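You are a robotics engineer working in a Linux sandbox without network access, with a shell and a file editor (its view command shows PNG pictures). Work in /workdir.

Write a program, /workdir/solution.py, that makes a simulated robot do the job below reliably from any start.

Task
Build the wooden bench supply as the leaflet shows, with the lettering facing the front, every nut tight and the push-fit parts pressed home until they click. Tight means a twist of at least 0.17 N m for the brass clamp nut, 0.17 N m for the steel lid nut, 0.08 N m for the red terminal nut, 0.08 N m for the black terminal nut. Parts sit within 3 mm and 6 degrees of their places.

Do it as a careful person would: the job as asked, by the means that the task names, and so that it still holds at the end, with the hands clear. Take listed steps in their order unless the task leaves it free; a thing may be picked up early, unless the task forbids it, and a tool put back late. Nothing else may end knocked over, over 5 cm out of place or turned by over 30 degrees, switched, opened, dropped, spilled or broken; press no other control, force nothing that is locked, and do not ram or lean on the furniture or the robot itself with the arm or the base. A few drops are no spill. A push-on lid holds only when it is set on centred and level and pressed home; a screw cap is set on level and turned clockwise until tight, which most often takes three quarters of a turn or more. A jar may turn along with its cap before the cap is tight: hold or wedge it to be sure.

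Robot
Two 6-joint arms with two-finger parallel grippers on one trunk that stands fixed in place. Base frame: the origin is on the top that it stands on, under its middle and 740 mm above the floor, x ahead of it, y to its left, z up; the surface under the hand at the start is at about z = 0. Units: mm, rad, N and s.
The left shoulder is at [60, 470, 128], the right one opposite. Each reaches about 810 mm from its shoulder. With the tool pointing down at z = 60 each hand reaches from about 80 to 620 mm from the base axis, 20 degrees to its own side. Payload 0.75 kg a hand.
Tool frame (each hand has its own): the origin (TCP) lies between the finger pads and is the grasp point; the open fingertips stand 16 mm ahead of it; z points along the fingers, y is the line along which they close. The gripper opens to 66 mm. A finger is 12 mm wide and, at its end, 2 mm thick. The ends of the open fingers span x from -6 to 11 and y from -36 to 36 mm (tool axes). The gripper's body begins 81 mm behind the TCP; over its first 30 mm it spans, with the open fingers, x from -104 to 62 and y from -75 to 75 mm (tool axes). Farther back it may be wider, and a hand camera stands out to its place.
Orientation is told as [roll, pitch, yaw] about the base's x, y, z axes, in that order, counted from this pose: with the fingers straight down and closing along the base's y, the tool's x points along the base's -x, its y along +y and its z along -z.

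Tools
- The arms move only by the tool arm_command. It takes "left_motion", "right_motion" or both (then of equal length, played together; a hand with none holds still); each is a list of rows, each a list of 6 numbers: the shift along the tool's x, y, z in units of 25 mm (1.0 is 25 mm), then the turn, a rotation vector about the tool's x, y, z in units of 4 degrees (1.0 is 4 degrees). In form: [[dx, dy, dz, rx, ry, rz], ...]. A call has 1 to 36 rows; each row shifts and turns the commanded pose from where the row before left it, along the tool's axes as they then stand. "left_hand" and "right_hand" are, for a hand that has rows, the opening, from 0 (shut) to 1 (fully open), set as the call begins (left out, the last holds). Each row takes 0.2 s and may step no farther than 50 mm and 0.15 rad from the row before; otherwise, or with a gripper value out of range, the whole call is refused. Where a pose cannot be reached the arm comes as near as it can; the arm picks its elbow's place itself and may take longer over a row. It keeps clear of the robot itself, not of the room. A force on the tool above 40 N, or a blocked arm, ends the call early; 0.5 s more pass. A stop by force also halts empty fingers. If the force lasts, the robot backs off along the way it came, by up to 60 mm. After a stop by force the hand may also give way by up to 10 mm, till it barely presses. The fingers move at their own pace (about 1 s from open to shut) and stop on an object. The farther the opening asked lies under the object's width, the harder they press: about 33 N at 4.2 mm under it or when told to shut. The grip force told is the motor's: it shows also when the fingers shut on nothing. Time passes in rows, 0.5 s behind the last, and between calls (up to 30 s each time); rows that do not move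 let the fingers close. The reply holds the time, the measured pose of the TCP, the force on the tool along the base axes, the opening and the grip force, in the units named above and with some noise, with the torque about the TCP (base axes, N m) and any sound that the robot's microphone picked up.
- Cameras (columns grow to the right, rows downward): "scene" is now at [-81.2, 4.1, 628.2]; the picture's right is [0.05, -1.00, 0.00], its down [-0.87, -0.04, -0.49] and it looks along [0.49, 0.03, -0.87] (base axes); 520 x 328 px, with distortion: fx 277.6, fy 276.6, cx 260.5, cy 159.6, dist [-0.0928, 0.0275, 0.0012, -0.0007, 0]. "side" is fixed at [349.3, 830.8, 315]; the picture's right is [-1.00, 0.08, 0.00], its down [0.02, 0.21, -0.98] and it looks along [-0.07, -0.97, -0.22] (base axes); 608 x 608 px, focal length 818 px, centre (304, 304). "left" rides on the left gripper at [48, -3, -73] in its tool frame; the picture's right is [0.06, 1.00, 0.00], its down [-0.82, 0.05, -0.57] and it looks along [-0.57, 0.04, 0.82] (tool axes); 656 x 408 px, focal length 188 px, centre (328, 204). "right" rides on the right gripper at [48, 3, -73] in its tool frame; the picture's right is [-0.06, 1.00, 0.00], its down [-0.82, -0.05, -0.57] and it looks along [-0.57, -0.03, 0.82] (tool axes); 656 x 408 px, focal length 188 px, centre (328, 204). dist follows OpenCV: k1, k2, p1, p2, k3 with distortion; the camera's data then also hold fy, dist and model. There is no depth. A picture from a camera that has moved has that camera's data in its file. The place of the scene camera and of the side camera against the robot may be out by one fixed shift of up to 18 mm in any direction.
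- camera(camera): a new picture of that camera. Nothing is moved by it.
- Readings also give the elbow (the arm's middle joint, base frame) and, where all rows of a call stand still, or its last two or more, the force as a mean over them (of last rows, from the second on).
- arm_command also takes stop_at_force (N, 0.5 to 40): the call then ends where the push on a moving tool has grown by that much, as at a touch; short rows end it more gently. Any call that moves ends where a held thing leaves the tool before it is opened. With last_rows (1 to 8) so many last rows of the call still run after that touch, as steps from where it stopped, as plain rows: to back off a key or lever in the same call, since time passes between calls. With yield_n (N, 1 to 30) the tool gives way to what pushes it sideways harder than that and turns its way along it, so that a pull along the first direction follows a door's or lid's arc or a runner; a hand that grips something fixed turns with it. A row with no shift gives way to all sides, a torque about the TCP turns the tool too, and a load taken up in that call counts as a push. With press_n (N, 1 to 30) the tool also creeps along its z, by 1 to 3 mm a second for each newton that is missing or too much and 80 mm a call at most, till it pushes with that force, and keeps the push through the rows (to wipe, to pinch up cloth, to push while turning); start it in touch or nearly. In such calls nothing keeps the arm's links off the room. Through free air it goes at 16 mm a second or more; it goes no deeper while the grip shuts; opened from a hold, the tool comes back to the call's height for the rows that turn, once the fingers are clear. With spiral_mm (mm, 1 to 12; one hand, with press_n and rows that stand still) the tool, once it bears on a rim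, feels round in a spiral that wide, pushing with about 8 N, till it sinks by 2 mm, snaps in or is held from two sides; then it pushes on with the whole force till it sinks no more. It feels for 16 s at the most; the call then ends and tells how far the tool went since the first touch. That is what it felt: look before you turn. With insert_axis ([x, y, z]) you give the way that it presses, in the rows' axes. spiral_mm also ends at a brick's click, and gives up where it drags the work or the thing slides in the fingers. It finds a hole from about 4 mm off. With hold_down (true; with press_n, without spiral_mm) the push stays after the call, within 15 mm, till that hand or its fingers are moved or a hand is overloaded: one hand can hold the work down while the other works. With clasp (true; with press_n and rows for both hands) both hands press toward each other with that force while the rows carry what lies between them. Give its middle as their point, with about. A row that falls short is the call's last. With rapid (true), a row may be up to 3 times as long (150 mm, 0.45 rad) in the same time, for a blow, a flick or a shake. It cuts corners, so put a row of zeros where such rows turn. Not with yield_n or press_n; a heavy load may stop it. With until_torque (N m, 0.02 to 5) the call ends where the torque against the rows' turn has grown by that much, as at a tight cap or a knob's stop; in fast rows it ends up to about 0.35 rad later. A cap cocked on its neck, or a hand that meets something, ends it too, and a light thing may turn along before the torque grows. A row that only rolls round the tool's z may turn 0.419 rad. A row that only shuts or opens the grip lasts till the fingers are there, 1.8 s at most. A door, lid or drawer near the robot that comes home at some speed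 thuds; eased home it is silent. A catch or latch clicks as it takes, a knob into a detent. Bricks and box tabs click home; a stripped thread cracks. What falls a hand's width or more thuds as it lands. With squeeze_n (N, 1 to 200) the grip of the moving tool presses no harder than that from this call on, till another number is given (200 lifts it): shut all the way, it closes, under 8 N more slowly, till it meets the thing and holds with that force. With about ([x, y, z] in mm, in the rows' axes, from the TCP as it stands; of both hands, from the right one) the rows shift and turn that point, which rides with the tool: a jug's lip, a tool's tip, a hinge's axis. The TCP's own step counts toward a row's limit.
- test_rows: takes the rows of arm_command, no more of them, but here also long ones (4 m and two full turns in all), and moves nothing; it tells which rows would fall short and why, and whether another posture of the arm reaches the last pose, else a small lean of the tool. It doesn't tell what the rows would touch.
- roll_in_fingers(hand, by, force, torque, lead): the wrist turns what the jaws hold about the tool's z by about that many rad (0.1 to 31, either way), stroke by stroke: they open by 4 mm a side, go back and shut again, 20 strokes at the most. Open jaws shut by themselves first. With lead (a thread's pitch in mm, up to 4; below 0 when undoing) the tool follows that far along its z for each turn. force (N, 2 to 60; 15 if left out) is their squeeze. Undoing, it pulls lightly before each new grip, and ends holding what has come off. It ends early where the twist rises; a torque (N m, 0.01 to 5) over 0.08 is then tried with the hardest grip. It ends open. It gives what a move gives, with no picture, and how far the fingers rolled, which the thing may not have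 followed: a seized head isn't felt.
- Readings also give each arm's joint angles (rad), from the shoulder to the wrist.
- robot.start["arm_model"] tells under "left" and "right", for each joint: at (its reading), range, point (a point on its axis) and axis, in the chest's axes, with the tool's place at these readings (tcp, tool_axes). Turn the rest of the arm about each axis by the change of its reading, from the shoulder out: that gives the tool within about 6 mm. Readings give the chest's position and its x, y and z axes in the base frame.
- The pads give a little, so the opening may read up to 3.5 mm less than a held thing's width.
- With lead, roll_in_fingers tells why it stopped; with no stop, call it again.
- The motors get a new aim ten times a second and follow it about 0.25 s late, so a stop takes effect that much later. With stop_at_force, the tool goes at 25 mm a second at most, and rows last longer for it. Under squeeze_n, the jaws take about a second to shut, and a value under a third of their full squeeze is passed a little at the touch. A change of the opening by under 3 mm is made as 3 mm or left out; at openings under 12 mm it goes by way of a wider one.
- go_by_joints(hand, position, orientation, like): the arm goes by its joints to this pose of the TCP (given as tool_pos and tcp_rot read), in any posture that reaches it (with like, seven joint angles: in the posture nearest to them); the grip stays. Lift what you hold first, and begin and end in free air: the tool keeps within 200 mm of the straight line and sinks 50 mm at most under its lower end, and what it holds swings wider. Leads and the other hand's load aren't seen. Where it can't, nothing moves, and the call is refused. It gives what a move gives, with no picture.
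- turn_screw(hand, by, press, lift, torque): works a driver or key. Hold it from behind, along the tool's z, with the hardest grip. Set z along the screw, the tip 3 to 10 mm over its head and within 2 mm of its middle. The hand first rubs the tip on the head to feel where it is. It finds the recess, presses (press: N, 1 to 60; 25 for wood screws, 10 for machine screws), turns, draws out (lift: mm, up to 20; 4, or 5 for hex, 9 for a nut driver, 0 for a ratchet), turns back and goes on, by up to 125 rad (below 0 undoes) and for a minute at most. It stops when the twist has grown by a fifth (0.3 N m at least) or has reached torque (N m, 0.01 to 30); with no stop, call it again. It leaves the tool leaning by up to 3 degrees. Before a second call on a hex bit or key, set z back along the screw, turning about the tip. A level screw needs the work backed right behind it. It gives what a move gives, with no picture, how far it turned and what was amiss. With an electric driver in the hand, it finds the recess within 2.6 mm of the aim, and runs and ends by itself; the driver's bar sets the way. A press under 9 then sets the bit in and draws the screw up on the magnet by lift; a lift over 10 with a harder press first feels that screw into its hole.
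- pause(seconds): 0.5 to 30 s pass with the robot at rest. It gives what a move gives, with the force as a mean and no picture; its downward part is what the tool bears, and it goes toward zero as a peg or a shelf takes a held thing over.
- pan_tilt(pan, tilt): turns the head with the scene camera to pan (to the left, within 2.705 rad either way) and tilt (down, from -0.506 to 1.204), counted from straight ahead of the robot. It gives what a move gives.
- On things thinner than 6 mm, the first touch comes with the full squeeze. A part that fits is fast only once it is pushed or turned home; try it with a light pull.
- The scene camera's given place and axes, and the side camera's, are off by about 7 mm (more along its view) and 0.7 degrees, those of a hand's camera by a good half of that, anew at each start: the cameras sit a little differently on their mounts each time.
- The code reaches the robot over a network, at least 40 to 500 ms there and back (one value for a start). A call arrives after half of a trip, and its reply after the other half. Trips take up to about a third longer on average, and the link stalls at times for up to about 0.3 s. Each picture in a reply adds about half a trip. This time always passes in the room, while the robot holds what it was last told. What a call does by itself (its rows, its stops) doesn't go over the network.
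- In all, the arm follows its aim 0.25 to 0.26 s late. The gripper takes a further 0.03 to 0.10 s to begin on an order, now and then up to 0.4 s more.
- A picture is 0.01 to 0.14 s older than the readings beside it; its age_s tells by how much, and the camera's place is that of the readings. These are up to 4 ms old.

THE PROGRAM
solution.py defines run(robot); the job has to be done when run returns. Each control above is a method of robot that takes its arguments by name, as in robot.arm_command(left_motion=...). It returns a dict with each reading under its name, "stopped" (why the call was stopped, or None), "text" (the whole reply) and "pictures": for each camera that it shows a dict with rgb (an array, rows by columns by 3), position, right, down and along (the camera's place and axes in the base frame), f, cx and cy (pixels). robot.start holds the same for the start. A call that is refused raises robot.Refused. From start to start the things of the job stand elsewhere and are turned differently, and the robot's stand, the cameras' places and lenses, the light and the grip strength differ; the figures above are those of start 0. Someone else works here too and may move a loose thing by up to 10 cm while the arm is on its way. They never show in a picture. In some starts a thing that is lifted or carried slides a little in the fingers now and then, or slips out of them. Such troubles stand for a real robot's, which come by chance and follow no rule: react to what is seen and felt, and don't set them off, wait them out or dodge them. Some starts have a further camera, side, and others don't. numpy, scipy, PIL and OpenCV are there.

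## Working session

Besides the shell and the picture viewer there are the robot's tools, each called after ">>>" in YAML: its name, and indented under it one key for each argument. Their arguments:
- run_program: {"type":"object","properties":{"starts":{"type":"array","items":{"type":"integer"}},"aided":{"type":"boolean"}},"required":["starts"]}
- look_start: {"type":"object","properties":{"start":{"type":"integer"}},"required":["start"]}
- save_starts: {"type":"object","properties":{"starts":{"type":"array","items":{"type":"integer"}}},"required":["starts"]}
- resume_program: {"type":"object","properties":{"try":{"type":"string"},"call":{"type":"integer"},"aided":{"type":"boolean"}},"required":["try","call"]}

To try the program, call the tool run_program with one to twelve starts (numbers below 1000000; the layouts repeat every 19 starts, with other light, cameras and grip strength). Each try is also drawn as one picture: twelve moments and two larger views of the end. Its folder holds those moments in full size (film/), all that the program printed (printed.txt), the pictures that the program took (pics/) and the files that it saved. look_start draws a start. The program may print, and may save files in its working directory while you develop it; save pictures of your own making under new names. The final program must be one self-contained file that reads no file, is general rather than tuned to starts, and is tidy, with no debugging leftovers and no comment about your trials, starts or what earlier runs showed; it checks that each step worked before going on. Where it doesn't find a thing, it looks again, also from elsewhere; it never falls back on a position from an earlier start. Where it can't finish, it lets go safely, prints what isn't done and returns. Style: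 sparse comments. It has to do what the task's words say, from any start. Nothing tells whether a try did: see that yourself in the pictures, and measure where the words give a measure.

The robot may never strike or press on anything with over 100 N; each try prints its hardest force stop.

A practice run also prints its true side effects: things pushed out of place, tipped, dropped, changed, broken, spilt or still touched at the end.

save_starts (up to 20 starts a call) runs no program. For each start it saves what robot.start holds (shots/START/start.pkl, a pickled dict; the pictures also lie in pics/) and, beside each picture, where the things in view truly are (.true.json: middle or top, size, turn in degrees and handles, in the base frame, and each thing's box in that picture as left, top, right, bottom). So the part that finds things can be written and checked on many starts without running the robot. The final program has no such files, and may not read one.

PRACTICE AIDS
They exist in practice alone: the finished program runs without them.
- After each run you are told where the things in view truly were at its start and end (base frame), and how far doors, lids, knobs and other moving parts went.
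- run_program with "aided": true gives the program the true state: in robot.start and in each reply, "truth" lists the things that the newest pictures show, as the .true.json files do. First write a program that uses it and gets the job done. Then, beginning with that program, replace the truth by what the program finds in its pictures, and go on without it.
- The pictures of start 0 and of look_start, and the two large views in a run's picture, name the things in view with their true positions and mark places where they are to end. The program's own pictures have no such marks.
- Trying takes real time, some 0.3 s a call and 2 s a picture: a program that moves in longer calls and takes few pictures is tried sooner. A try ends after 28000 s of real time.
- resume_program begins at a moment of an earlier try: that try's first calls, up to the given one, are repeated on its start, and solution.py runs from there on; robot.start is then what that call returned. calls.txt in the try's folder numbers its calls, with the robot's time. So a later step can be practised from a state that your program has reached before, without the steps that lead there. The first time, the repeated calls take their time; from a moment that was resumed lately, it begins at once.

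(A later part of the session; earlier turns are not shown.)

```bash
cd /workdir && cat src/j_world.py src/j_zfind.py xskill.py e8.py nt.sh res.sh
```

```text
# ---------------------------------------------------------------- clearance and paths

MARGIN = 14.0


@functools.lru_cache(None)
def hand_points(gap):
    """Points on the gripper, and the berth that each one needs."""
    points = np.r_[fingers(gap).skin(3.0), gripper_body().skin(9.0)]
    return points, 0.4 + 0.04 * (16.5 - points[:, 2])


class World:
    """What is known of the things on the table."""

    def __init__(self):
        self.case, self.parts = kit()
        self.rack, self.stand = Thing('rack', rack_solids()), Thing('stand', stand_solids())
        self.stand.pose = np.eye(4)
        self.things = [self.case, *self.parts, self.rack, self.stand]
        self.members = (), self.case.shape

    def part(self, name):
        return next(part for part in self.parts if part.name == name)

    def work(self):
        """The case with all that is fixed to it, as one shape."""
        members = tuple(p for p in self.parts if p.done)
        if members != self.members[0]:
            solids = [s.moved(inv(self.case.pose) @ t.pose) for t in (self.case, *members) for s in t.shape.solids]
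            self.members = members, Shape(solids)
        return self.members[1]

    def add_fixture(self, name, solids):
        self.things.append(Thing(name, solids))
        self.things[-1].pose = np.eye(4)

    def placed(self, *without):
        """(shape, pose) of every thing whose place is known and that no hand holds."""
        return [(t.shape, t.pose) for t in self.things
                if t.local is not None and t not in without and not isinstance(t.parent, Arm)]

    def near(self, point, reach, *without):
        return [(s, T) for s, T in self.placed(*without) if norm(apply(T, s.middle) - point) < s.radius + reach]

    def loose(self, near, reach):
        """The other parts that lie about within reach of a thing, the nearest first."""
        gaps = [(p.shape.distance(apply(inv(p.pose) @ near.pose, near.shape.skin(5.0)), reach).min(), p)
                for p in self.parts if p is not near and p.local is not None and p.parent is None]
        return [p for gap, p in sorted(gaps, key=lambda g: g[0]) if gap < reach]

    @staticmethod
    def rise(thing, T, shape, P):
        """How far a thing must rise from pose T to lie on top of a shape at pose P."""
        points = apply(T, thing.shape.skin(5.0))
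        sky = points.mean(0) + 3000 * Z
        depth = shape.cast(apply(inv(P), sky), (points - sky) @ P[:3, :3])[0]
        return 3000 * (1 - np.percentile(np.minimum(depth, 1), 4))

    def support(self, thing, T):
        others = self.near(apply(T, thing.shape.middle), thing.shape.radius, thing)
        return max((self.rise(thing, T, shape, P) for shape, P in others), default=0.0)

    def covers(self, part):
        """The loose parts that lie on a part."""
        return [p for p in self.loose(part, 8.0)
                if p.middle[2] > part.middle[2] + 2 and self.rise(part, part.pose, p.shape, p.pose) > 0]

    @staticmethod
    def rooms(points, berth, obstacles):
        """The spare room between some points and the table and each obstacle."""
        middle = (points.min(0) + points.max(0)) / 2
        reach = norm(points - middle, axis=1).max() + 28
        return np.array([(points[:, 2] - berth).min()] + [
            (shape.distance(apply(inv(T), points), 28.0) - berth).min()
            for shape, T in obstacles if norm(apply(T, shape.middle) - middle) < reach + shape.radius])

    def hand_rooms(self, T, gap, obstacles, held=None):
        points, berth = hand_points(round(gap))
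        if held:
            skin = apply(held.local, held.shape.skin(5.0))
            points, berth = np.r_[points, skin], np.r_[berth, np.full(len(skin), 2.0)]
        return self.rooms(apply(T, points), berth, obstacles)

    def room(self, arm, T, obstacles):
        return self.hand_rooms(T, arm.gap, obstacles, arm.held).min()

    def route(self, arm, goal, more=()):
        """Poses that lead an arm to the goal clear of everything; near the ends it may be as close as they are."""
        obstacles, start = [*self.placed(), *more], arm.pose
        ends = [(T[:3, 3], self.room(arm, T, obstacles)) for T in (start, goal)]
        best, most = [], -np.inf
        for rise in (None, 0, 35, 70, 110, 160):
            level = max(start[2, 3], goal[2, 3]) + (rise or 0)
            via = [] if rise is None else [within_reach(arm.hand, raised(T, level - T[2, 3]))
                                           for T in (start, goal) if level > T[2, 3] + 1]
            if all(slack(arm.hand, T) > -0.1 for T in via):
                spare = np.inf
                for T in (forward(arm.hand, q) for q in arm.joint_path(via + [goal], 14.0)):
                    needed = min(MARGIN, *(r - 1.5 + 0.5 * norm(T[:2, 3] - p[:2]) for p, r in ends))
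                    spare = min(spare, self.room(arm, T, obstacles) - needed)
                    if spare < min(most, 0):
                        break
                if spare > most:
                    best, most = via, spare
                if spare >= 0:
                    break
        return best + [goal]
# ---------------------------------------------------------------- finding things

FOUND = 0.3


def best(options):
    return max(options, key=lambda option: option[0])


def prefer(likely, other, share):
    """The likelier of two (score, pose), unless it scores less than a share of the other."""
    return likely if likely[0] > share * other[0] else other


class Finder:
    """Finds things in calibrated views, given what the world already knows."""

    def __init__(self, world, views, area=AREA):
        self.world, self.views, self.area = world, views, area
        self.mosaics, self.masked = {}, views

    def mask(self, *without):
        """Leaves the known things out of the search, but for those on which others may lie."""
        self.mosaics, self.masked = {}, [copy.copy(view) for view in self.views]
        for view in self.masked:
            view.hide([(fingers(view.gap), view.tool), *self.world.placed(*without)])

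    def mosaic(self, level):
        if level not in self.mosaics:
            self.mosaics[level] = Mosaic(self.masked, level, self.area)
        return self.mosaics[level]

    def judge(self, thing, guess, mm=6.0, tilt=3.0):
        """Fits a thing near a guessed pose; returns a score and the pose."""
        middle = apply(guess, thing.shape.middle)
        views = nearest_views(self.views, middle, 0.7 * thing.shape.radius, 4)
        if not views:
            return 0.0, guess
        others = self.world.near(middle, thing.shape.radius + 60, thing)
        prior = belief((mm, mm, 2), (tilt, tilt, 0.1 if thing.looks_round(guess) else 10))
        span = int(np.clip(1.1 * mm * views[0].f / norm(views[0].pose[:3, 3] - middle), 6, 10))
        fit = Fit(thing.shape, views, guess, prior, others, (span, span // 2, 2), spacing=max(1.5, thing.shape.radius / 30))
        inside, around = colour_match(views, thing.shape, fit.pose, others)
        return (fit.score + inside) / 2 * around, fit.pose

    def settle(self, thing, T, turns=(0,), steps=(0 * Z,)):
        """The best fit among poses like T that are turned and shifted, lying on the table or on what is there."""
        middle = apply(T, thing.shape.middle)
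        guesses = [shift(*middle + step) @ spin(Z, turn) @ shift(*-middle) @ T for turn in turns for step in steps]
        return best(self.judge(thing, raised(guess, z)) for guess in guesses for z in {0.0, self.world.support(thing, guess)})

    def polish(self, thing, score, T):
        """Looks for a better fit close to a rough one."""
        if not thing.rests or tilt_of(thing.nearest_rest(T)[2, :3], T[2, :3]) > 40:
            return best([(score, T), *(self.judge(thing, shift(*d) @ T) for d in 3 * np.array([X, -X, Y, -Y]))])
        if not thing.looks_round(T):
            turns = (12, -12, 90, -90) if thing.shape.radius < 35 else (4, -4)
            score, T = best([(score, T), self.settle(thing, thing.nearest_rest(T), turns)])
            score, T = prefer((score, T), self.settle(thing, thing.nearest_rest(T), (180,)), 0.95)
        score, T = best([(score, T), self.settle(thing, thing.nearest_rest(T), (0,), 3 * np.array([X, -X, Y, -Y]))])
        return prefer(self.judge(thing, thing.nearest_rest(T), 3.0, 0.2), (score, T), 0.9)

    def candidates(self, thing, rests, floor=0):
        """Some (score, pose) at which a thing may lie."""
        found = []
        if thing.racked is not None and self.world.rack.local is not None:
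            score, T = self.judge(thing, self.world.rack.pose @ thing.racked)
            found.append((1.3 * score, T))
        for rest in rests:
            yaws = (0,) if thing.looks_round(rest) else range(0, 360, 6 if thing.shape.radius > 45 else 15)
            level = floor + min(round(apply(rest, thing.shape.middle)[2] / 6) * 6, 12)
            spots = self.mosaic(level).search(thing.shape, rest, yaws, 9 if len(yaws) == 1 else 4)
            fits = [self.settle(thing, T, (0, 180)[:len(yaws)]) for score, T in spots if score > 0.3 * spots[0][0]]
            found += [(score * (1 if rest is rests[0] else 0.85), T) for score, T in fits]
        return found

    def assign(self, options):
        """Gives each thing the best of its (score, thing, pose) that no likelier one claims."""
        taken = []
        for score, thing, T in sorted(options, key=lambda o: -o[0]):
            middle = apply(T, thing.shape.middle)
            if score > 0.6 * FOUND and thing not in taken and all(norm((middle - t.middle)[:2]) > 16 for t in taken):
                score, T = self.polish(thing, score, T)
                if score > FOUND:
                    thing.attach(None, T)
                    taken.append(thing)

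    def find_all(self):
        """Finds whatever is still missing in the way it usually lies, the large things first."""
        world = self.world
        for things in ([world.rack], *([p for p in world.parts if p.shape.radius > r] for r in (100, 50, 28, 0))):
            things = [t for t in things if t.local is None]
            if things:
                self.mask(world.rack)
                self.assign([(score, t, T) for t in things for score, T in self.candidates(t, t.rests[:1])])

    def find(self, part):
        """Finds a part that may lie in any way, on the table or on the work."""
        self.mask(self.world.rack)
        found = self.candidates(part, part.rests)
        if part.last_seen is not None:
            found += [self.judge(part, part.last_seen)]
            found += [self.judge(part, raised(part.seated, z)) for z in np.arange(0, part.entry + 1, 4)]
        if max((score for score, _ in found), default=0) < 1.5 * FOUND:
            self.mosaics, self.masked = {}, self.views
            found += self.candidates(part, part.rests, 76 if self.world.part('lid').done else 18)
        self.assign([(score, part, T) for score, T in found])
import traceback
def safe(f,*a,**k):
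    try: return f(*a,**k)
    except Overtime: raise
    except Exception: note('HOOK',traceback.format_exc()[-300:])
def hook(cls,name,after,before=lambda *a,**k:None):
    f=getattr(cls,name)
    def g(*a,**k):
        b=safe(before,*a,**k);r=f(*a,**k);safe(after,r,b,*a,**k);return r
    setattr(cls,name,g)
JOB=[None]
def N(): return '#%d'%JOB[0].link.robot.n
def perr(p): return g6(np.eye(4),inv(p.seated)@p.pose)
def keep(name,V,**more):
    os.makedirs('k',exist_ok=True);W=JOB[0].world
    pickle.dump(dict(views=[pack(v,name) for v in V],poses=[None if t.local is None else t.pose for t in W.things],held=[isinstance(t.parent,Arm) for t in W.things],truth=JOB[0].link.robot.truth,**more),open(f'k/{JOB[0].link.robot.n:04d}_{name.replace(" ","_")}.pkl','wb'))
def _m(ok,P0,job,p,V,*a,**k):
    s=Finder(job.world,V).judge(p,p.pose)[0];shot(f'{p.name} pick {s:.2f} {N()}',V,[(p.shape,p.pose)]);note(N(),f' measure {p.name} {ok} {s:.2f}',g6(P0,p.pose));keep('measure '+p.name,V,before=P0)
hook(Hands,'measure',_m,lambda job,p,*a,**k:p.pose)
def _t(F,P0,job,p,V,*a,**k): shot(p.name+' host %.2f '%F.score+N(),V,[(p.shape,p.pose)]);note(N(),f'   track {p.name} {F.score:.2f} n{F.count:.0f}',g6(P0,p.pose))
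hook(Hands,'track',_t,lambda job,p,*a,**k:p.pose)
def _h(F,L,job,arm,v): p=arm.held;shot(p.name+' held %.2f '%F.score+N(),[v],[(p.shape,v.tool@p.local)]);note(N(),f'   hold {F.score:.2f}',g6(L,p.local),arm.get('finger_gap'));keep('hold '+p.name,[v],before=L,local=p.local)
hook(Hands,'check_hold',_h,lambda job,arm,v:arm.held.local)
def _c(e,n,arm,*a,**k):
    if arm.held: note(N(),f'  close_in({arm.link.robot.n-n})',perr(arm.held) if hasattr(arm.held,'seat') else '')
hook(Arm,'close_in',_c,lambda arm,*a,**k:arm.link.robot.n)
hook(Arm,'dip',lambda r,b,arm,mm,*a,**k:(mm>0.5 or not k) and note(N(),'     dip %.1f'%mm,*a,perr(arm.held)[:3] if arm.held else arm.pose[:3,3],arm.get('ft_force').round(),extra(arm.link.reply)))
hook(Assembly,'observe',lambda r,b,job,arm,*a,**k:note('     seen',perr(arm.held),verdict(job,arm.held)))
hook(Assembly,'present',lambda r,b,job,arm,*a,**k:note(N(),'presented',perr(arm.held),verdict(job,arm.held)))
hook(Arm,'roll',lambda r,b,arm,to,*a,**k:arm.held and note(N(),'     roll %.2f lag %.3f tw %.2f'%(arm.rolled,SIDE[arm.hand]*arm.aim[5]-arm.rolled,arm.twist),perr(arm.held)[:3],arm.get('ft_force').round(),arm.get('finger_gap'),extra(arm.link.reply)[:70]))
def truths(p): return [t for t in JOB[0].link.robot.truth if t['name']==NAMES.get(p.name)]
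hook(Assembly,'nut_height',lambda r,b,job,arm,p:note(N(),'   nut at %.1f'%r,[t['foot_top_z'] for t in truths(p)]))
def _i(F,b,job,p,V): shot(p.name+' inspect %.2f '%F.score+N(),V,[(p.shape,p.pose)]);note(N(),'  inspect %.2f'%F.score,perr(p),verdict(job,p))
hook(Assembly,'inspect',_i,lambda job,p,V:keep('inspect '+p.name,V))
def _f(r,b,job,p,arm,g,*a): note(N(),'fetch',p.name,arm.hand,r,'lean %.0f'%tilt_of(arm.pose[:3,2],-Z),g6(inv(g.pose),p.local) if r else '')
hook(Hands,'fetch',_f)
for _n in('put_down','hand_over','find','find_case','press','lower'): hook(Job,_n,lambda r,b,job,*a,_n=_n,**k:note(N(),_n,'done'))
def _s(r,b,arm,*a,**k):
    e=extra(arm.link.reply)
    if e and 'torque grew' not in e and not e.startswith(('right joints','left joints')): note(N(),'      !',e[:200])
hook(Arm,'send',_s)
hook(Assembly,'present',lambda *a:None,lambda job,arm:save(job,'held%d'%job.world.parts.index(arm.held)))
import collections
STAT=collections.Counter()
for _c,_n in((Job,'put_down'),(Job,'find'),(Job,'press'),(Job,'find_case'),(Job,'stroke'),(Job,'fetch')): hook(_c,_n,lambda *a,**k:None,lambda *a,_n=_n,**k:STAT.update([_n]))
hook(Arm,'close_in',lambda r,b,arm,T,*a,**k:a[1:2]==(3.0,) and STAT.update(['probe']))
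def verdict(job,p):
    "true misfit of a part, in the case's frame"
    r=job.link.robot;c=[t for t in r.truth if t['name']==NAMES['case']];U=truths(p)
    if not c or not U: return ''
    C=tpose(c[0]);S=inv(job.world.case.pose)@p.seated;k=apply(S,p.shape.corners);m=(k.min(0)+k.max(0))/2
    t=min(U,key=lambda t:norm(apply(inv(C),t['centre'])-m));d=apply(inv(C),t['centre'])-m
    return 'true %.0f %.0f %.0f yaw %s tilt %s'%(*d,'-' if p.turns is ANY_TURN else round(wrap(t['yaw']-c[0]['yaw'])),t['tilt'])+(' h%.0f'%np.diff(t['foot_top_z'])[0])*int(p.thin)
def _d(r,t0,job,p):
    line=' '.join([N(),p.name,'snap'*p.fast,verdict(job,p),'%.0fs'%(time.time()-t0),*(f'{k}{v}' for k,v in STAT.items() if v>1 or k not in('fetch','probe'))]);STAT.clear()
    print(line,file=open('sum.txt','a'));note('==',line);save(job,'done%d'%job.world.parts.index(p))
hook(Job,'install',_d,lambda job,p:time.time())
_fit=Job.fit_part
def _fp(job,p,a):
    try: return _fit(job,p,a)
    except Trouble as e: note(N(),'TROUBLE',e);print(N(),p.name,'TROUBLE',e,file=open('sum.txt','a'));raise
Job.fit_part=_fp
import sys
def print(*a,file=None,_p=print,**k): _p(*a,file=file or open('said.txt','a'),**k)
def say(*a): sys.stdout.write(' '.join(map(str,a))+'\n')
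def begin(robot):
    if os.path.exists('/workdir/resume.txt'):
        JOB[0]=restore(robot,open('/workdir/resume.txt').read().strip());return JOB[0]
    job=JOB[0]=Job(Spy(robot));job.prepare();print('missing',[p.name for p in job.world.parts if p.local is None],ELBOW_OUT);save(job,'prep');return job
ATTEMPTS=4
SKIP=range(1,6)
def run(robot):
    t0=time.time();job=begin(robot);m=re.search(r'start(\d+)',os.getcwd());n=int(m[1]) if m else int(robot.start['left_tool_pos'][0]*10)
    fails=0
    for k,p in enumerate(job.world.parts):
        if p.thin and n%2: p.drop=40
        if not p.done and k not in SKIP:
            LIMIT[0]=min(time.time()+900,t0+3300)
            try: job.install(p)
            except Exception as e:
                say(N(),p.name,type(e).__name__,'' if isinstance(e,(Trouble,Overtime)) else traceback.format_exc()[-400:]);STAT.clear();fails+=1
                if time.time()>t0+3200 or k in(0,3,8) or fails>2: return
                LIMIT[0]=1e18;job.link.awaited=None;job.finish()
    job.finish()
#!/bin/bash
# nt.sh run from to [filter-out]
awk -v a=$2 -v b=$3 '{if (match($0,/^#[0-9]+/)) n=substr($0,2,RLENGTH-1)+0; if(n>=a&&n<=b) print}' /workdir/runs/*$1/notes.txt | grep -v "${4:-^ck}" | sed 's/  */ /g; s/\[ /[/g; s/-0\. /0 /g; s/\. / /g; s/\.\]/]/g' | cut -c1-120
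#!/bin/bash
# res.sh run tag script : resume from a checkpoint
cd /workdir; p=$(ls -d runs/$1* | tail -1); echo /workdir/$p/ck_$2.pkl > resume.txt; python3 build.py xdev.py xskill.py $3
python3 -c "
import pickle;print('$p'[5:],pickle.load(open('$p/ck_$2.pkl','rb'))['n'])"
```

```bash
cd /workdir && cat runs/034_start50/sum.txt; cat runs/034_start50/said.txt; ./nt.sh 034_start50 690 900 | head -90; grep -n "case moved" runs/034_start50/notes.txt | head -20
```

```text
#164 transformer TROUBLE the transformer is not on its seat
#218 transformer  true -0 -0 -0 yaw - tilt 0 155s fetch2 probe2 find1
#243 back panel TROUBLE no grip was found for the back panel
#328 back panel TROUBLE the left arm was stopped on its way
#397 back panel  true -0 -0 0 yaw 1 tilt 0 h60 227s fetch2 find1 press3
#480 front panel  true -0 0 0 yaw 0 tilt 0 h60 134s press1
#547 lid  true -1 -0 0 yaw 0 tilt 0 82s
#711 lid nut  true 0 -0 0 yaw - tilt 0 437s fetch2 put_down1 probe2 stroke8
#962 lid nut TROUBLE the lid nut could not be taken
#1217 lid nut TROUBLE the lid nut could not be taken
#1354 lid nut TROUBLE the lid nut slipped out of the fingers
#1617 lid nut TROUBLE the lid nut could not be taken
#1738 outlet snap true -0 -0 1 yaw -180 tilt 0 120s fetch5 put_down3 find1
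#1801 voltmeter snap true -1 -1 1 yaw 0 tilt 0 97s fetch2 put_down1
#1849 switch TROUBLE the right arm cannot reach [317.  -0. 121.]
#1869 switch snap true -0 0 -0 yaw 1 tilt 0 106s fetch2 put_down1
#1999 red nut TROUBLE the red nut slipped out of the fingers
#2136 red nut TROUBLE the red nut slipped out of the fingers
missing ['heat sink'] {'left': 150.0, 'right': np.float64(28.0)}
   ! case moved [-14. -23.  -7.] by call 115
While fitting the transformer: the transformer is not on its seat.
While fitting the back panel: no grip was found for the back panel.
While fitting the back panel: the left arm was stopped on its way.
While fitting the lid nut: the lid nut could not be taken.
While fitting the lid nut: the lid nut could not be taken.
While fitting the lid nut: the lid nut slipped out of the fingers.
While fitting the lid nut: the lid nut could not be taken.
Not done: disc, brass nut, board, heat sink, capacitor, lid nut, outlet, voltmeter, switch, red nut, black nut, knob.
While fitting the switch: the right arm cannot reach [317.  -0. 121.].
While fitting the red nut: the red nut slipped out of the fingers.
While fitting the red nut: the red nut slipped out of the fingers.
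   ! case moved [-7. 12. -1.] by call 2276
   ! case moved [  4. 326. 245.] by call 2277
Not done: disc, brass nut, board, heat sink, capacitor, lid nut, red nut, black nut, knob.
   ! case moved [55. 15. 27.] by call 2304
#690 roll -2.66 lag 0.024 tw 0.20 [-0.1 0.8 0.3] [-3 3 11] 20.8 
#691 roll -2.62 lag 0.021 tw 0.23 [0 1.1 0.1] [-4 3 8] 20.8 
#692 roll -2.58 lag 0.019 tw 0.21 [0.1 1 0 ] [-5 3 7] 20.8 
#696 track lid 0.38 n495 [0 0.1 0 -0.1 0.1 -0.2]
#696 nut at 0.9 [[0.0, 15.0], [78.0, 93.0]]
#702 roll -2.77 lag 0.000 tw -0.21 [0.1 -0.8 0.8] [1 -1 -0] 20.6 stopped in row 2 (left hand): the torque grew by the am
#703 dip 0.0 6 [0.2 -0.7 0.7] [-3 4 8] 
#704 roll -2.75 lag 0.027 tw 0.35 [0 -0.7 0.5] [-3 3 9] 20.6 
#705 roll -2.71 lag 0.026 tw 0.29 [0 -0.5 0.4] [-4 5 7] 20.7 
#706 roll -2.66 lag 0.020 tw 0.25 [0.3 -0.5 0.5] [-3 2 9] 20.8 
#707 roll -2.63 lag 0.029 tw 0.28 [0.2 -0.4 0.4] [-4 3 9] 20.8 
#708 roll -2.58 lag 0.016 tw 0.23 [0.3 -0.2 0.1] [1 -1 12] 20.9 
== #711 lid nut true 0 -0 0 yaw - tilt 0 437s fetch2 put_down1 probe2 stroke8
#716 measure lid nut True 0.65 [-0.2 1.4 0.5 0 0 0.1]
#727 hold 0.38 [-0.3 -0.3 0.2 0 -2 -0.1] 20.8
#727 fetch lid nut left True lean 0 [-0.8 -0.3 -0.5 0 -2 -0.1]
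#729 hold 0.46 [-0.1 -0.1 0.2 0 -0.5 0 ] 20.8
#733 close_in(3) [-58 -226.1 -79 0.8 0.5 66.1]
#734 dip 5.0 2 [-57.8 -226 -79.1] [0 4 13] 
#737 put_down done
#742 measure lid nut True 0.59 [0.3 -1.2 1 0.1 0.1 0 ]
#751 hold 0.48 [1.4 -0.3 0.1 0 2.5 -0.1] 20.8
#751 fetch lid nut left True lean 0 [1.3 -0.3 0.7 0 2.8 -0.1]
#753 hold 0.35 [0.1 0 0.1 0 0.5 0 ] 20.8
#756 close_in(2) [-59.5 -226.3 -80.1 1.3 0.3 65.5]
#757 dip 5.0 2 [-59.5 -226.3 -80.2] [-2 3 9] 
#760 put_down done
#765 measure lid nut True 0.59 [1.1 -1.4 0.6 0.1 0 0 ]
#777 hold 0.47 [1.5 -0.3 -0.4 -0.1 2.3 -0.1] 20.8
#777 fetch lid nut left True lean 1 [3.5 -0.3 0.8 -0.1 3.5 -0.1]
#779 hold 0.37 [-0.2 -0.1 0 0 -0.6 0 ] 20.8
#782 close_in(2) [-58.8 -226.8 -79.9 1.2 0.2 65.1]
#783 dip 5.0 2 [-58.6 -226.8 -80 ] [-2 4 11] 
#786 put_down done
#791 measure lid nut True 0.57 [0.7 -1 0.2 0 0 0 ]
#804 hold 0.48 [1.6 -0.3 -0.5 -0.2 2.1 0 ] 20.7
#804 fetch lid nut left True lean 0 [2 -0.3 -0.5 -0.2 2.6 0 ]
#806 hold 0.39 [0.2 -0.1 -0.2 -0.1 0.4 0 ] 20.7
#809 close_in(2) [-58.3 -226.7 -79.8 1.2 -0.1 65.4]
#810 dip 5.0 2 [-57.7 -226.4 -80.4] [-2 4 10] 
#813 put_down done
#818 measure lid nut True 0.56 [0.1 -0.9 1.4 0 0 0 ]
#832 hold 0.48 [1.7 -0.4 0.2 0 2.1 -0.1] 20.7
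#832 fetch lid nut left True lean 0 [2.2 -0.4 0.7 0 2.9 -0.1]
#834 hold 0.39 [0.2 -0.1 0 -0.1 0.6 0 ] 20.7
#837 close_in(2) [-58.3 -226.1 -78.8 1.1 0 65.1]
#838 dip 5.0 2 [-57.6 -226.1 -80 ] [-2 2 13] 
#841 put_down done
#846 measure lid nut True 0.58 [0.9 -0.8 0.6 0 0 0 ]
#854 hold 0.53 [1.4 -0.3 -0.5 -0.1 2.5 -0.1] 20.7
#854 fetch lid nut left True lean 1 [1.3 -0.3 -1.3 -0.1 2.4 -0.1]
#856 hold 0.38 [-0.1 -0.1 0.2 -0.1 -0.1 0 ] 20.7
#860 close_in(3) [-59.6 -226.5 -79.8 1.2 0.2 65.1]
#861 dip 5.0 2 [-58.8 -226.3 -80.2] [-2 6 11] 
#864 put_down done
#869 measure lid nut True 0.61 [0.5 -0.9 1.3 0.1 0 0 ]
#878 hold 0.51 [1.4 -0.3 0.2 -0.1 2.2 -0.1] 20.6
#878 fetch lid nut left True lean 1 [1 -0.3 -0.6 -0.1 2.1 -0.1]
#880 hold 0.40 [0.1 -0.1 0.1 -0.1 0.3 0 ] 20.6
#884 close_in(3) [-57.4 -226.9 -78.6 0.1 -0.4 65 ]
#885 dip 5.0 2 [-57.9 -227 -80 ] [-1 2 10] 
#888 put_down done
#893 measure lid nut True 0.58 [0.4 -1.2 1.2 0.1 0 0 ]
3:   ! case moved [-14. -23.  -7.] by call 115
21:   ! case moved [-4.  3.  1.] by call 152
23:   ! case moved [ 3. -3. -1.] by call 153
24:   ! case moved [-2.  2.  0.] by call 154
30:   ! case moved [-2.  2.  0.] by call 158
35:   ! case moved [-3.  4.  2.] by call 192
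58:   ! case moved [ 0. -2.  1.] by call 233
65:   ! case moved [-2.  0.  1.] by call 271
85:   ! case moved [-1.  3.  1.] by call 317
113:   ! case moved [ 1.  1. -2.] by call 393
120:   ! case moved [-2. -2.  2.] by call 411
141:   ! case moved [-1.  2. -1.] by call 454
157:   ! case moved [ 1. -5.  1.] by call 498
658:   ! case moved [-2.  0.  0.] by call 1933
685:   ! case moved [ 2. -1.  0.] by call 1999
796:   ! case moved [-1.  2.  0.] by call 2253
810:   ! case moved [-7. 12. -1.] by call 2276
811:   ! case moved [  4. 326. 245.] by call 2277
813:   ! case moved [-2.  1.  0.] by call 2289
820:   ! case moved [55. 15. 27.] by call 2304
```

```bash
cd /workdir && cat src/k_plan.py xdev.py
```

```text
# ---------------------------------------------------------------- choosing grips

LEANS = (0, 7, -7, 14, -14, 21, -21, 28, -28, 35, -35, 42, -42)
SPARE, ROLL = 13, 2.8


class Grip:
    """A way to hold a part: the tool's pose in the part's frame, the width held, and a cost."""

    def __init__(self, point, axis, approach, width, cost, pad):
        R = np.c_[np.cross(axis, approach), axis, approach]
        self.point, self.width, self.cost = point, width, cost
        self.pose = frame(point - R @ (pad, 0, 12), R)
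        self.opening = min(width + SPARE, 66)


def grips(part, pinches, down=-Z, leans=LEANS, pad=2.0):
    """Grips that come from the direction down, in the part's frame, leaning about their closing axis."""
    found = []
    for rank, (point, axes, width) in enumerate(pinches):
        for axis in (sign * a for a in axes for sign in SIDES if abs(a @ down) < 0.35):
            straight = unit(down - (down @ axis) * axis)
            found += [Grip(np.array(point, float), axis, rot(axis * a * DEG) @ straight, width,
                           0.7 * rank + 0.1 * abs(a) + 3 * abs(axis @ down), pad) for a in leans]
    return found


def turning_grips(part, P, Q):
    """Grips that can lift a part from pose P and lay it down in pose Q."""
    far = tilt_of(P[2, :3], Q[2, :3]) > 45
    found = grips(part, [*part.pinches, *part.low, *part.spare], -unit(P[2, :3] + Q[2, :3]), LEANS[:5] if far else LEANS)
    return [g for g in found if max(abs(T[2, :3] @ g.pose[:3, 1]) for T in (P, Q)) < 0.3]


@functools.lru_cache(None)
def seat_grips(part):
    return grips(part, part.pinches, leans=(0,), pad=0.0) if part.way == 'screw' else grips(part, part.pinches, leans=LEANS[:-2])


def press_grips(part):
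    """Poses of the nearly shut fingertips just over the top of a part, at its higher end unless it is a push fit."""
    (x, y, _), axes, width = part.pinches[0]
    if part.way == 'push':
        x, y = 0, 0
    else:
        x = np.copysign(0.6 * part.shape.corners[:, 0].max(), (inv(part.seated) @ part.pose)[2, 0])
        y *= part.name == 'lid'
    top = 100 - part.shape.cast(np.array([x, y + 1e-3, 100.0]), -Z[None])[0][0]
    return grips(part, [((x, y, top + 8), axes if part.way == 'push' else [X, Y][:1 + (width > 6)], 5)], leans=LEANS[:7], pad=3.8)


def reach_cost(hand, T, rise=25, roll=0.0):
    """What it costs an arm to work at a pose and above it; infinite out of reach."""
    least = min(slack(hand, T), slack(hand, raised(T, rise)))
    return np.inf if least < 0 else 10 * max(0.15 - least, 0) + 0.2 * abs(joints(hand, T)[5] - roll)


def cheapest(options, more):
    """The option of least cost among (cost, ...), where more(option) adds a slow part to the cost."""
    best, least = None, np.inf
    for option in sorted(options, key=lambda o: o[0]):
        if option[0] >= least:
            break
        cost = option[0] + more(*option[1:])
        if cost < least:
            best, least = option[1:], cost
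    return least, best


def few(options, more, count):
    """For each arm, the first few of some (cost, arm, ...) whose slow cost is finite, with that cost added."""
    found = []
    for option in sorted(options, key=lambda o: o[0]):
        if option[0] < np.inf and sum(f[1] is option[1] for f in found) < count:
            found += [(option[0] + cost, *option[1:]) for cost in [more(*option[1:])] if cost < np.inf]
    return found


def backed(T, mm):
    return T @ shift(z=-mm)


class Planner:
    def __init__(self, world, arms):
        self.world, self.arms = world, arms

    def crowding(self, part, P, grip, opening):
        """The cost of coming down on a part at pose P with a grip; infinite if the hand would hit something."""
        obstacles, cost = self.world.placed(part), 0.0
        for rise in (0, 12, 30, 60):
            T = raised(P @ grip.pose, rise)
            rooms = self.world.hand_rooms(T, opening, obstacles)
            if min(rooms.min(), self.world.hand_rooms(T, opening, [(part.shape, P)]).min()) < 0:
                return np.inf
            cost = max(cost, 0.06 * (np.maximum(6 - rooms, 0) ** 2).sum())
        return cost

    def pick_cost(self, part, grip, P=None):
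        return self.crowding(part, part.pose if P is None else P, grip, grip.opening)

    def seating(self, arm, part, grip):
        """The cost of seating a part held with a grip, and the best turn."""
        roll = -ROLL * SIDE[arm.hand] * (part.way == 'screw')
        seats = {turn: raised(part.host.pose @ part.seat @ spin(Z, turn), part.drop) for turn in part.turns}
        options = [(reach_cost(arm.hand, S @ grip.pose, part.entry + 12, roll), turn) for turn, S in seats.items()]
        return cheapest(options, lambda turn: self.crowding(part, seats[turn], grip, grip.width + 9))

    def direct(self, part):
        """The best (arm, grip) that takes a part from where it stands straight to its seat."""
        if tilt_of(part.pose[:3, 2]) > 30:
            return np.inf, None
        options = [(grip.cost + reach_cost(arm.hand, part.pose @ grip.pose), arm, grip) for arm in self.arms for grip in seat_grips(part)]

        def more(arm, grip):
            cost = self.seating(arm, part, grip)[0]
            return cost + self.pick_cost(part, grip) if cost < np.inf else cost
        return cheapest(options, more)

    def finals(self, part, count=4):
        """Some good (cost, arm, grip) for seating a part."""
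        options = [(g.cost, arm, g) for arm in self.arms for g in seat_grips(part)]
        if part.turns is ANY_TURN:
            options = [o for o in options if abs(o[2].pose[1, 1]) > 0.999]
        return few(options, lambda arm, grip: self.seating(arm, part, grip)[0], count)

    def picks(self, part, P, among, count=4):
        """Some good (cost, arm, grip) for lifting a part from pose P."""
        options = [(g.cost + reach_cost(arm.hand, P @ g.pose), arm, g) for arm in self.arms for g in among]
        return few(options, lambda arm, grip: self.pick_cost(part, grip, P), count)

    def meeting(self, part, giver, given, taken):
        """The cost of passing a part from one grip to another, and the part's pose for it."""
        least = np.inf
        for (a, gap_a), (b, gap_b) in itertools.permutations(((given, given.opening), (taken, taken.opening))):
            body = [(s, a.pose) for s in (fingers(round(a.width)), gripper_body())]
            for back, gap in ((0, b.width), (0, gap_b), (12, gap_b), (35, gap_b)):
                points, berth = hand_points(round(gap))
                points = apply(backed(b.pose, back), points)
                least = min(least, *((s.distance(apply(inv(T), points)) - 2 * berth + 0.8).min() for s, T in body))
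        if least < 0.5:
            return np.inf, None
        taker, = [arm for arm in self.arms if arm is not giver]
        across, down = unit(given.pose[:3, 2] - taken.pose[:3, 2]), unit(given.pose[:3, 2] + taken.pose[:3, 2])
        level = np.c_[Y * SIDE[giver.hand], -Z, -X * SIDE[giver.hand]] @ np.c_[across, down, np.cross(across, down)].T
        poses = [shift(x, 0, 215) @ spin(Z, a) @ spin(Y, b) @ frame(R=level) for x in (170, 240) for a in (0, -25, 25) for b in (0, -25, 25)]
        costs = [reach_cost(giver.hand, H @ given.pose) + reach_cost(taker.hand, H @ taken.pose) for H in poses]
        return min(costs) + 0.3 * max(5 - least, 0) ** 2, poses[np.argmin(costs)]

    def handover(self, part):
        """The best (giver, its grip, the taker's grip, meeting pose)."""
        finals = self.finals(part, 8)
        picks = self.picks(part, part.pose, grips(part, part.low, -part.pose[2, :3]), 14)
        options = [(a + b, giver, given, taken) for a, giver, given in picks for b, taker, taken in finals if taker is not giver]
        cost, best = cheapest(options, lambda *option: self.meeting(part, *option)[0])
        return cost, best and (*best, self.meeting(part, *best)[1])

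    def spots(self, part):
        """Places on the table with room around a part."""
        grid = np.mgrid[90:430:20, -420:421:20, 10:11].reshape(3, -1).T.astype(float)
        room = np.min([shape.distance(apply(inv(T), grid), 150.0) for shape, T in self.world.placed(part)], 0) - part.shape.radius
        room = np.minimum(room, 45) - 0.2 * np.maximum(norm(grid[:, None] - [shoulder(h) for h in SIDE], axis=2).min(1) - 480, 0)
        found = []
        for k in np.argsort(-room + 0.03 * np.abs(grid[:, 1])):
            if room[k] > 14 and len(found) < 24 and all(norm(grid[k] - p) > 45 for _, p in found):
                found.append((0.08 * (45 - room[k]), grid[k]))
        return [(cost, shift(*p[:2])) for cost, p in found]

    def staging(self, part, rest, then=None):
        """The best (arm, grip, pose) for laying a part down in a rest, where one of some (cost, arm, grip) can take it next."""
        picks, options = self.picks(part, part.pose, turning_grips(part, part.pose, rest)), []
        for (cost, spot), yaw in itertools.product(self.spots(part) if picks else (), range(0, 360, 30)):
            Q = spot @ spin(Z, yaw) @ rest
            steps = [min(((c + reach_cost(arm.hand, Q @ g.pose), arm, g) for c, arm, g in among), key=lambda o: o[0])
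                     for among in (picks, then) if among]
            options.append((cost + sum(step[0] for step in steps), *steps[0][1:], Q, steps[-1][2]))
        cost, best = cheapest(options, lambda arm, grip, Q, after: sum(self.pick_cost(part, g, Q) for g in (grip, after)))
        return cost, best and best[:3]

    def aside(self, part):
        return self.staging(part, part.grounded(part.nearest_rest(part.pose)))

    def resting(self, arm):
        """The best pose for laying down the part that an arm holds, as it is held."""
        part = arm.held
        rests = [*part.rests, part.grounded(part.pose)]
        places = [(cost + 10 * (rest is rests[-1]), spot @ spin(Z, yaw) @ rest)
                  for cost, spot in self.spots(part) for yaw in range(0, 360, 45) for rest in rests]
        options = [(cost + reach_cost(arm.hand, Q @ inv(part.local)), Q) for cost, Q in [*places, (2, part.last_seen)]]
        return cheapest(options, lambda Q: self.pick_cost(part, arm.hold, Q))[1]

    def closer(self, part):
        """The best (arm, grip, pose) that leaves a part easier to take for its seat."""
        rests = [part.grounded(part.nearest_rest(part.pose)), *part.rests]
        rests = [R for R in rests if tilt_of(R[2, :3], part.pose[2, :3]) < 105]
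        for rest in sorted(rests, key=lambda R: tilt_of(R[:3, 2]) // 60 + tilt_of(R[2, :3], part.pose[2, :3]) / 200):
            if tilt_of(rest[:3, 2]) < 30:
                then = self.finals(part)
            elif part.low:
                takers = {taker for _, taker, _ in self.finals(part, 1)}
                then = [(g.cost, arm, g) for arm in self.arms if takers - {arm} for g in grips(part, part.low, -rest[2, :3], (0, 21, -21))]
            else:
                better = min((R for R in part.rests if tilt_of(R[2, :3], rest[2, :3]) < 105), key=lambda R: tilt_of(R[:3, 2]))
                then = [(g.cost, arm, g) for arm in self.arms for g in turning_grips(part, rest, better)]
            cost, best = self.staging(part, rest, sorted(then, key=lambda o: o[0])[:8])
            if best:
                return cost, best
        return np.inf, None

    def lookout(self, watcher, arm):
        """A pose from which one hand sees the face of the panel that the other lowers."""
        part = arm.held
        own, options = heading(shoulder(watcher.hand) - part.middle), []
        for turn, far, pitch in itertools.product(range(-75, 76, 15), (170, 200, 240), (-10, -25)):
            out = rot(Z * (own + turn) * DEG) @ X
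            T = tool(part.middle + far * out + 30 * Z, own + turn + 180, pitch)
            options.append((reach_cost(watcher.hand, T) + far / 50 + 2 / (0.1 + abs(out @ part.pose[:3, 1])), T))
        obstacles = [*self.world.placed(), *((shape, raised(T, -z)) for shape, T in arm.bulk for z in (0, 35, 70))]
        return cheapest(options, lambda T: 0 if self.world.hand_rooms(T, 66, obstacles).min() > MARGIN else np.inf)[1]

    def strain(self, C):
        """How far the seats still to be reached lie beyond the arms' easy reach, with the case at pose C."""
        total = 0.0
        for part in self.world.parts:
            if part.way == 'screw' and not part.done:
                seat = C @ (np.eye(4) if part.host is self.world.case else part.host.seat) @ part.seat
                wrist = seat[:3, 3] + Z * (HAND + part.entry + 35)
                total += max(min(norm(wrist - shoulder(hand)) for hand in SIDE) - 578, 0)
        return total

    def case_move(self):
        """(arm, grip, pose) for sliding the case within reach, or None if that gains nothing."""
        case = self.world.case
        if self.strain(case.pose) < 8 or self.world.part('lid').done:
            return None
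        loose = [(t.shape, t.pose) for t in self.world.things if t.local is not None and t.parent is None and t is not case]
        rim = case.shape.skin(6.0)
        rim = np.r_[rim, rim[rim[:, 2] < 5] * (1, 1, 0) + Z * 8][(np.abs(np.r_[rim, rim[rim[:, 2] < 5]][:, :2]) > (74, 84)).any(1)]
        steps = [np.array([x, y, 0, 0, 0, a * DEG]) for x in range(-42, 15, 7) for y in range(-42, 43, 7) for a in (0, -8, 8, -16, 16)]
        options = [(self.strain(nudge(case.pose, d)) + 0.05 * norm(d[:3]) + 8 * abs(d[5]), d) for d in steps if norm(d[:3]) < 45]

        def room(T):
            return min(shape.distance(apply(inv(P) @ T, rim)).min() for shape, P in loose)

        needed = min(room(case.pose) - 0.5, 7)
        cost, best = cheapest(options, lambda d: 0 if all(room(nudge(case.pose, d * k)) > needed for k in (1, 0.66, 0.33)) else np.inf)
        if cost > self.strain(case.pose) - 3:
            return None
        goal = nudge(case.pose, best[0])
        picks = [(c + reach_cost(arm.hand, goal @ g.pose), arm, g) for c, arm, g in self.picks(case, case.pose, grips(case, case.pinches))]
        cost, best = cheapest(picks, lambda arm, grip: self.pick_cost(case, grip, goal))
        return best and (*best, goal)
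np.set_printoptions(precision=1,suppress=True,linewidth=200)
import pickle,os,re,time
NAMES={'transformer':'ring transformer','disc':'steel clamp disc','brass nut':'brass clamp nut','board':'green regulator board','heat sink':'finned heat sink','capacitor':'blue smoothing capacitor','back panel':'black back panel','front panel':'cream front panel','lid':'plywood supply lid','lid nut':'steel lid nut','voltmeter':'black panel voltmeter','outlet':'blue charging outlet','switch':'red rocker switch','knob':'white voltage knob','case':'plywood supply case'}
def pack(v,tag):
    return dict(tag=tag,h=v.arm.hand,png=cv2.imencode('.png',v.rgb)[1],gains=np.ones(3),pose=v.pose,tool=v.tool,gap=v.gap,f=v.f,centre=v.centre)
def g6(A,B): return gap6(A,B)*[1,1,1,1/DEG,1/DEG,1/DEG]
class Overtime(Exception): pass
LIMIT=[1e18]
class Spy:
    def __init__(s,robot,n=0): s.r,s.n,s.start,s.Refused,s.truth,s.log=robot,n,robot.start,robot.Refused,robot.start.get('truth',[]),open('log.txt','w');s.rec=open('rec.pkl','wb')
    def __getattr__(s,k):
        def f(**a):
            if time.time()>LIMIT[0]: raise Overtime()
            s.n+=1;r=getattr(s.r,k)(**a)
            if k!='camera': pickle.dump((s.n,k,a,{x:y for x,y in r.items() if x not in('pictures','truth','text')}),s.rec);s.rec.flush()
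            if r.get('truth'):
                s.truth=r['truth']
                for t in s.truth:
                    if 'case' in t['name']:
                        c=np.r_[t['centre'][:2],t['yaw']]
                        if 'c' in vars(s) and abs(c-s.c).max()>1.5: note('   ! case moved',c-s.c,'by call',s.n);abs(c-s.c).max()>8 and print('   ! case moved',c-s.c,'by call',s.n)
                        if 'c' not in vars(s) or abs(c-s.c).max()>1.5: s.c=c
            if re.search('crack|thud',r['text']): print('  #',s.n,extra(r)[-60:])
            if k!='camera': s.log.write(f"#{s.n} {k} { {x:(len(y) if x.endswith('motion') else y) for x,y in a.items()} }\n{r['text']}\n");s.log.flush()
            return r
        return f
def extra(r): return ' | '.join(l for l in r['text'].split('\n') if not re.match(r'(time_s|left[_ ]|right[_ ]|chest|head pan|stops so far|$)',l))
def note(*a):
    with open('notes.txt','a') as f: print(*a,file=f)
SHOTS=[0]
def shot(name,views,items,size=330):
    ims=[]
    for view in views:
        uvs=[view.project(apply(T,Outline(view,s,T,(),1.5).points)) for s,T in items]
        u=uvs[0] if len(uvs[0]) else np.array([[0,0],view.size]);c=(u.min(0)+u.max(0))/2;r=max((u.max(0)-u.min(0)).max()/2+14,30);k=size/2/r
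        im=cv2.warpAffine(np.clip(view.rgb[...,::-1],0,255).astype(np.uint8),np.array([[-k,0,size/2+c[0]*k],[0,-k,size/2+c[1]*k]]),(size,size),flags=cv2.INTER_CUBIC)
        for j,uv in enumerate(uvs):
            for p in np.rint((c-uv)*k+size/2).astype(int):
                if 0<=p.min() and p.max()<size: im[p[1],p[0]]=[(0,255,255),(255,0,255),(255,255,0)][j%3]
        for col,w in(((0,0,0),3),((255,255,255),1)): cv2.putText(im,name,(3,14),0,.45,col,w)
        ims.append(im)
    SHOTS[0]+=1;os.makedirs('o',exist_ok=True);cv2.imwrite(f'o/{SHOTS[0]:03d}_{name.split()[0]}.png',np.hstack(ims))
def save(job,tag):
    ids={id(t):k for k,t in enumerate(job.world.things+job.arms)}
    pickle.dump(dict(n=job.link.robot.n,arms=[{k:v for k,v in vars(a).items() if k not in('link','held','hold')} for a in job.arms],held=[ids.get(id(a.held)) for a in job.arms],holds=[a.hold and vars(a.hold) for a in job.arms],
        things=[(ids.get(id(t.parent)),{k:v for k,v in vars(t).items() if k in('local','done','turn','fast','last_seen')}) for t in job.world.things],elbow=dict(ELBOW_OUT),
        leaflet=[(s.low,s.high) for t in job.world.things if t.name=='leaflet' for s in t.shape.solids]),open(f'ck_{tag}.pkl','wb'));note('ck',tag,job.link.robot.n)
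def load_job(job,d):
    if d['leaflet']: job.world.add_fixture('leaflet',[Solid(a,b,WHITE) for a,b in d['leaflet']])
    allt=job.world.things+job.arms;ELBOW_OUT.update(d['elbow'])
    for a,v,h,g in zip(job.arms,d['arms'],d['held'],d['holds']):
        vars(a).update(v);a.held=None if h is None else allt[h]
        if g:
            a.hold=Grip.__new__(Grip);vars(a.hold).update(g)
            if h is not None and hasattr(allt[h],'seat'): a.hold=next((k for k in seat_grips(allt[h]) if np.allclose(k.pose,a.hold.pose)),a.hold)
    for t,(p,v) in zip(job.world.things,d['things']): vars(t).update(v);t.parent=None if p is None else allt[p]
    return job
def restore(robot,path):
    d=pickle.load(open(path,'rb'));spy=Spy(robot,d['n']);spy.start=dict(robot.start,pictures={h:spy.camera(camera=h)['pictures'][h] for h in SIDE})
    if 'left_tool_pos' not in spy.start: spy.start=dict(spy.pause(seconds=.5),pictures=spy.start['pictures'])
    return load_job(Job(spy),d)
def tpose(t): return shift(*t['centre'][:2])@spin(Z,t['yaw'])
def from_truth(job,tr):
    W=job.world;tr=list(tr)
    for p in W.parts:
        t=next((t for t in tr if t['name']==NAMES.get(p.name)),None)
        if t is None: continue
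        tr.remove(t);T=tpose(t)@shift(z=t['foot_top_z'][0])
        p.pose=T@{'board':shift(z=1.6),'lid':shift(z=7),'voltmeter':shift(z=14),'heat sink':shift(z=9)@spin(X,103)@shift(z=-12.5),'capacitor':shift(0,12.5,11)@spin(X,90),
          'switch':shift(z=7.7)@spin(Y,-82),'outlet':shift(0,-2,7.8)@spin(X,79)}.get(p.name,np.eye(4))
        if p.name=='front panel': W.rack.pose=tpose(t)
    for p in W.parts:
        if p.name in('heat sink','capacitor','switch','outlet') and p.local is not None:
            T=p.nearest_rest(p.pose);p.pose=raised(T,min(W.support(p,T),6))
def true_in_case(job,name):
    r=job.link.robot;r.camera(camera='scene');c=[t for t in r.truth if t['name']==NAMES['case']][0]
    return [(apply(inv(tpose(c)),t['centre']).round(1).tolist(),'yaw',round(wrap(t['yaw']-c['yaw'])),'tilt',t['tilt'],t['foot_top_z']) for t in r.truth if t['name']==NAMES[name]],c['centre'][:2],c['yaw']
def part(job,name,k=0): return [p for p in job.world.parts if p.name==name][k]
```

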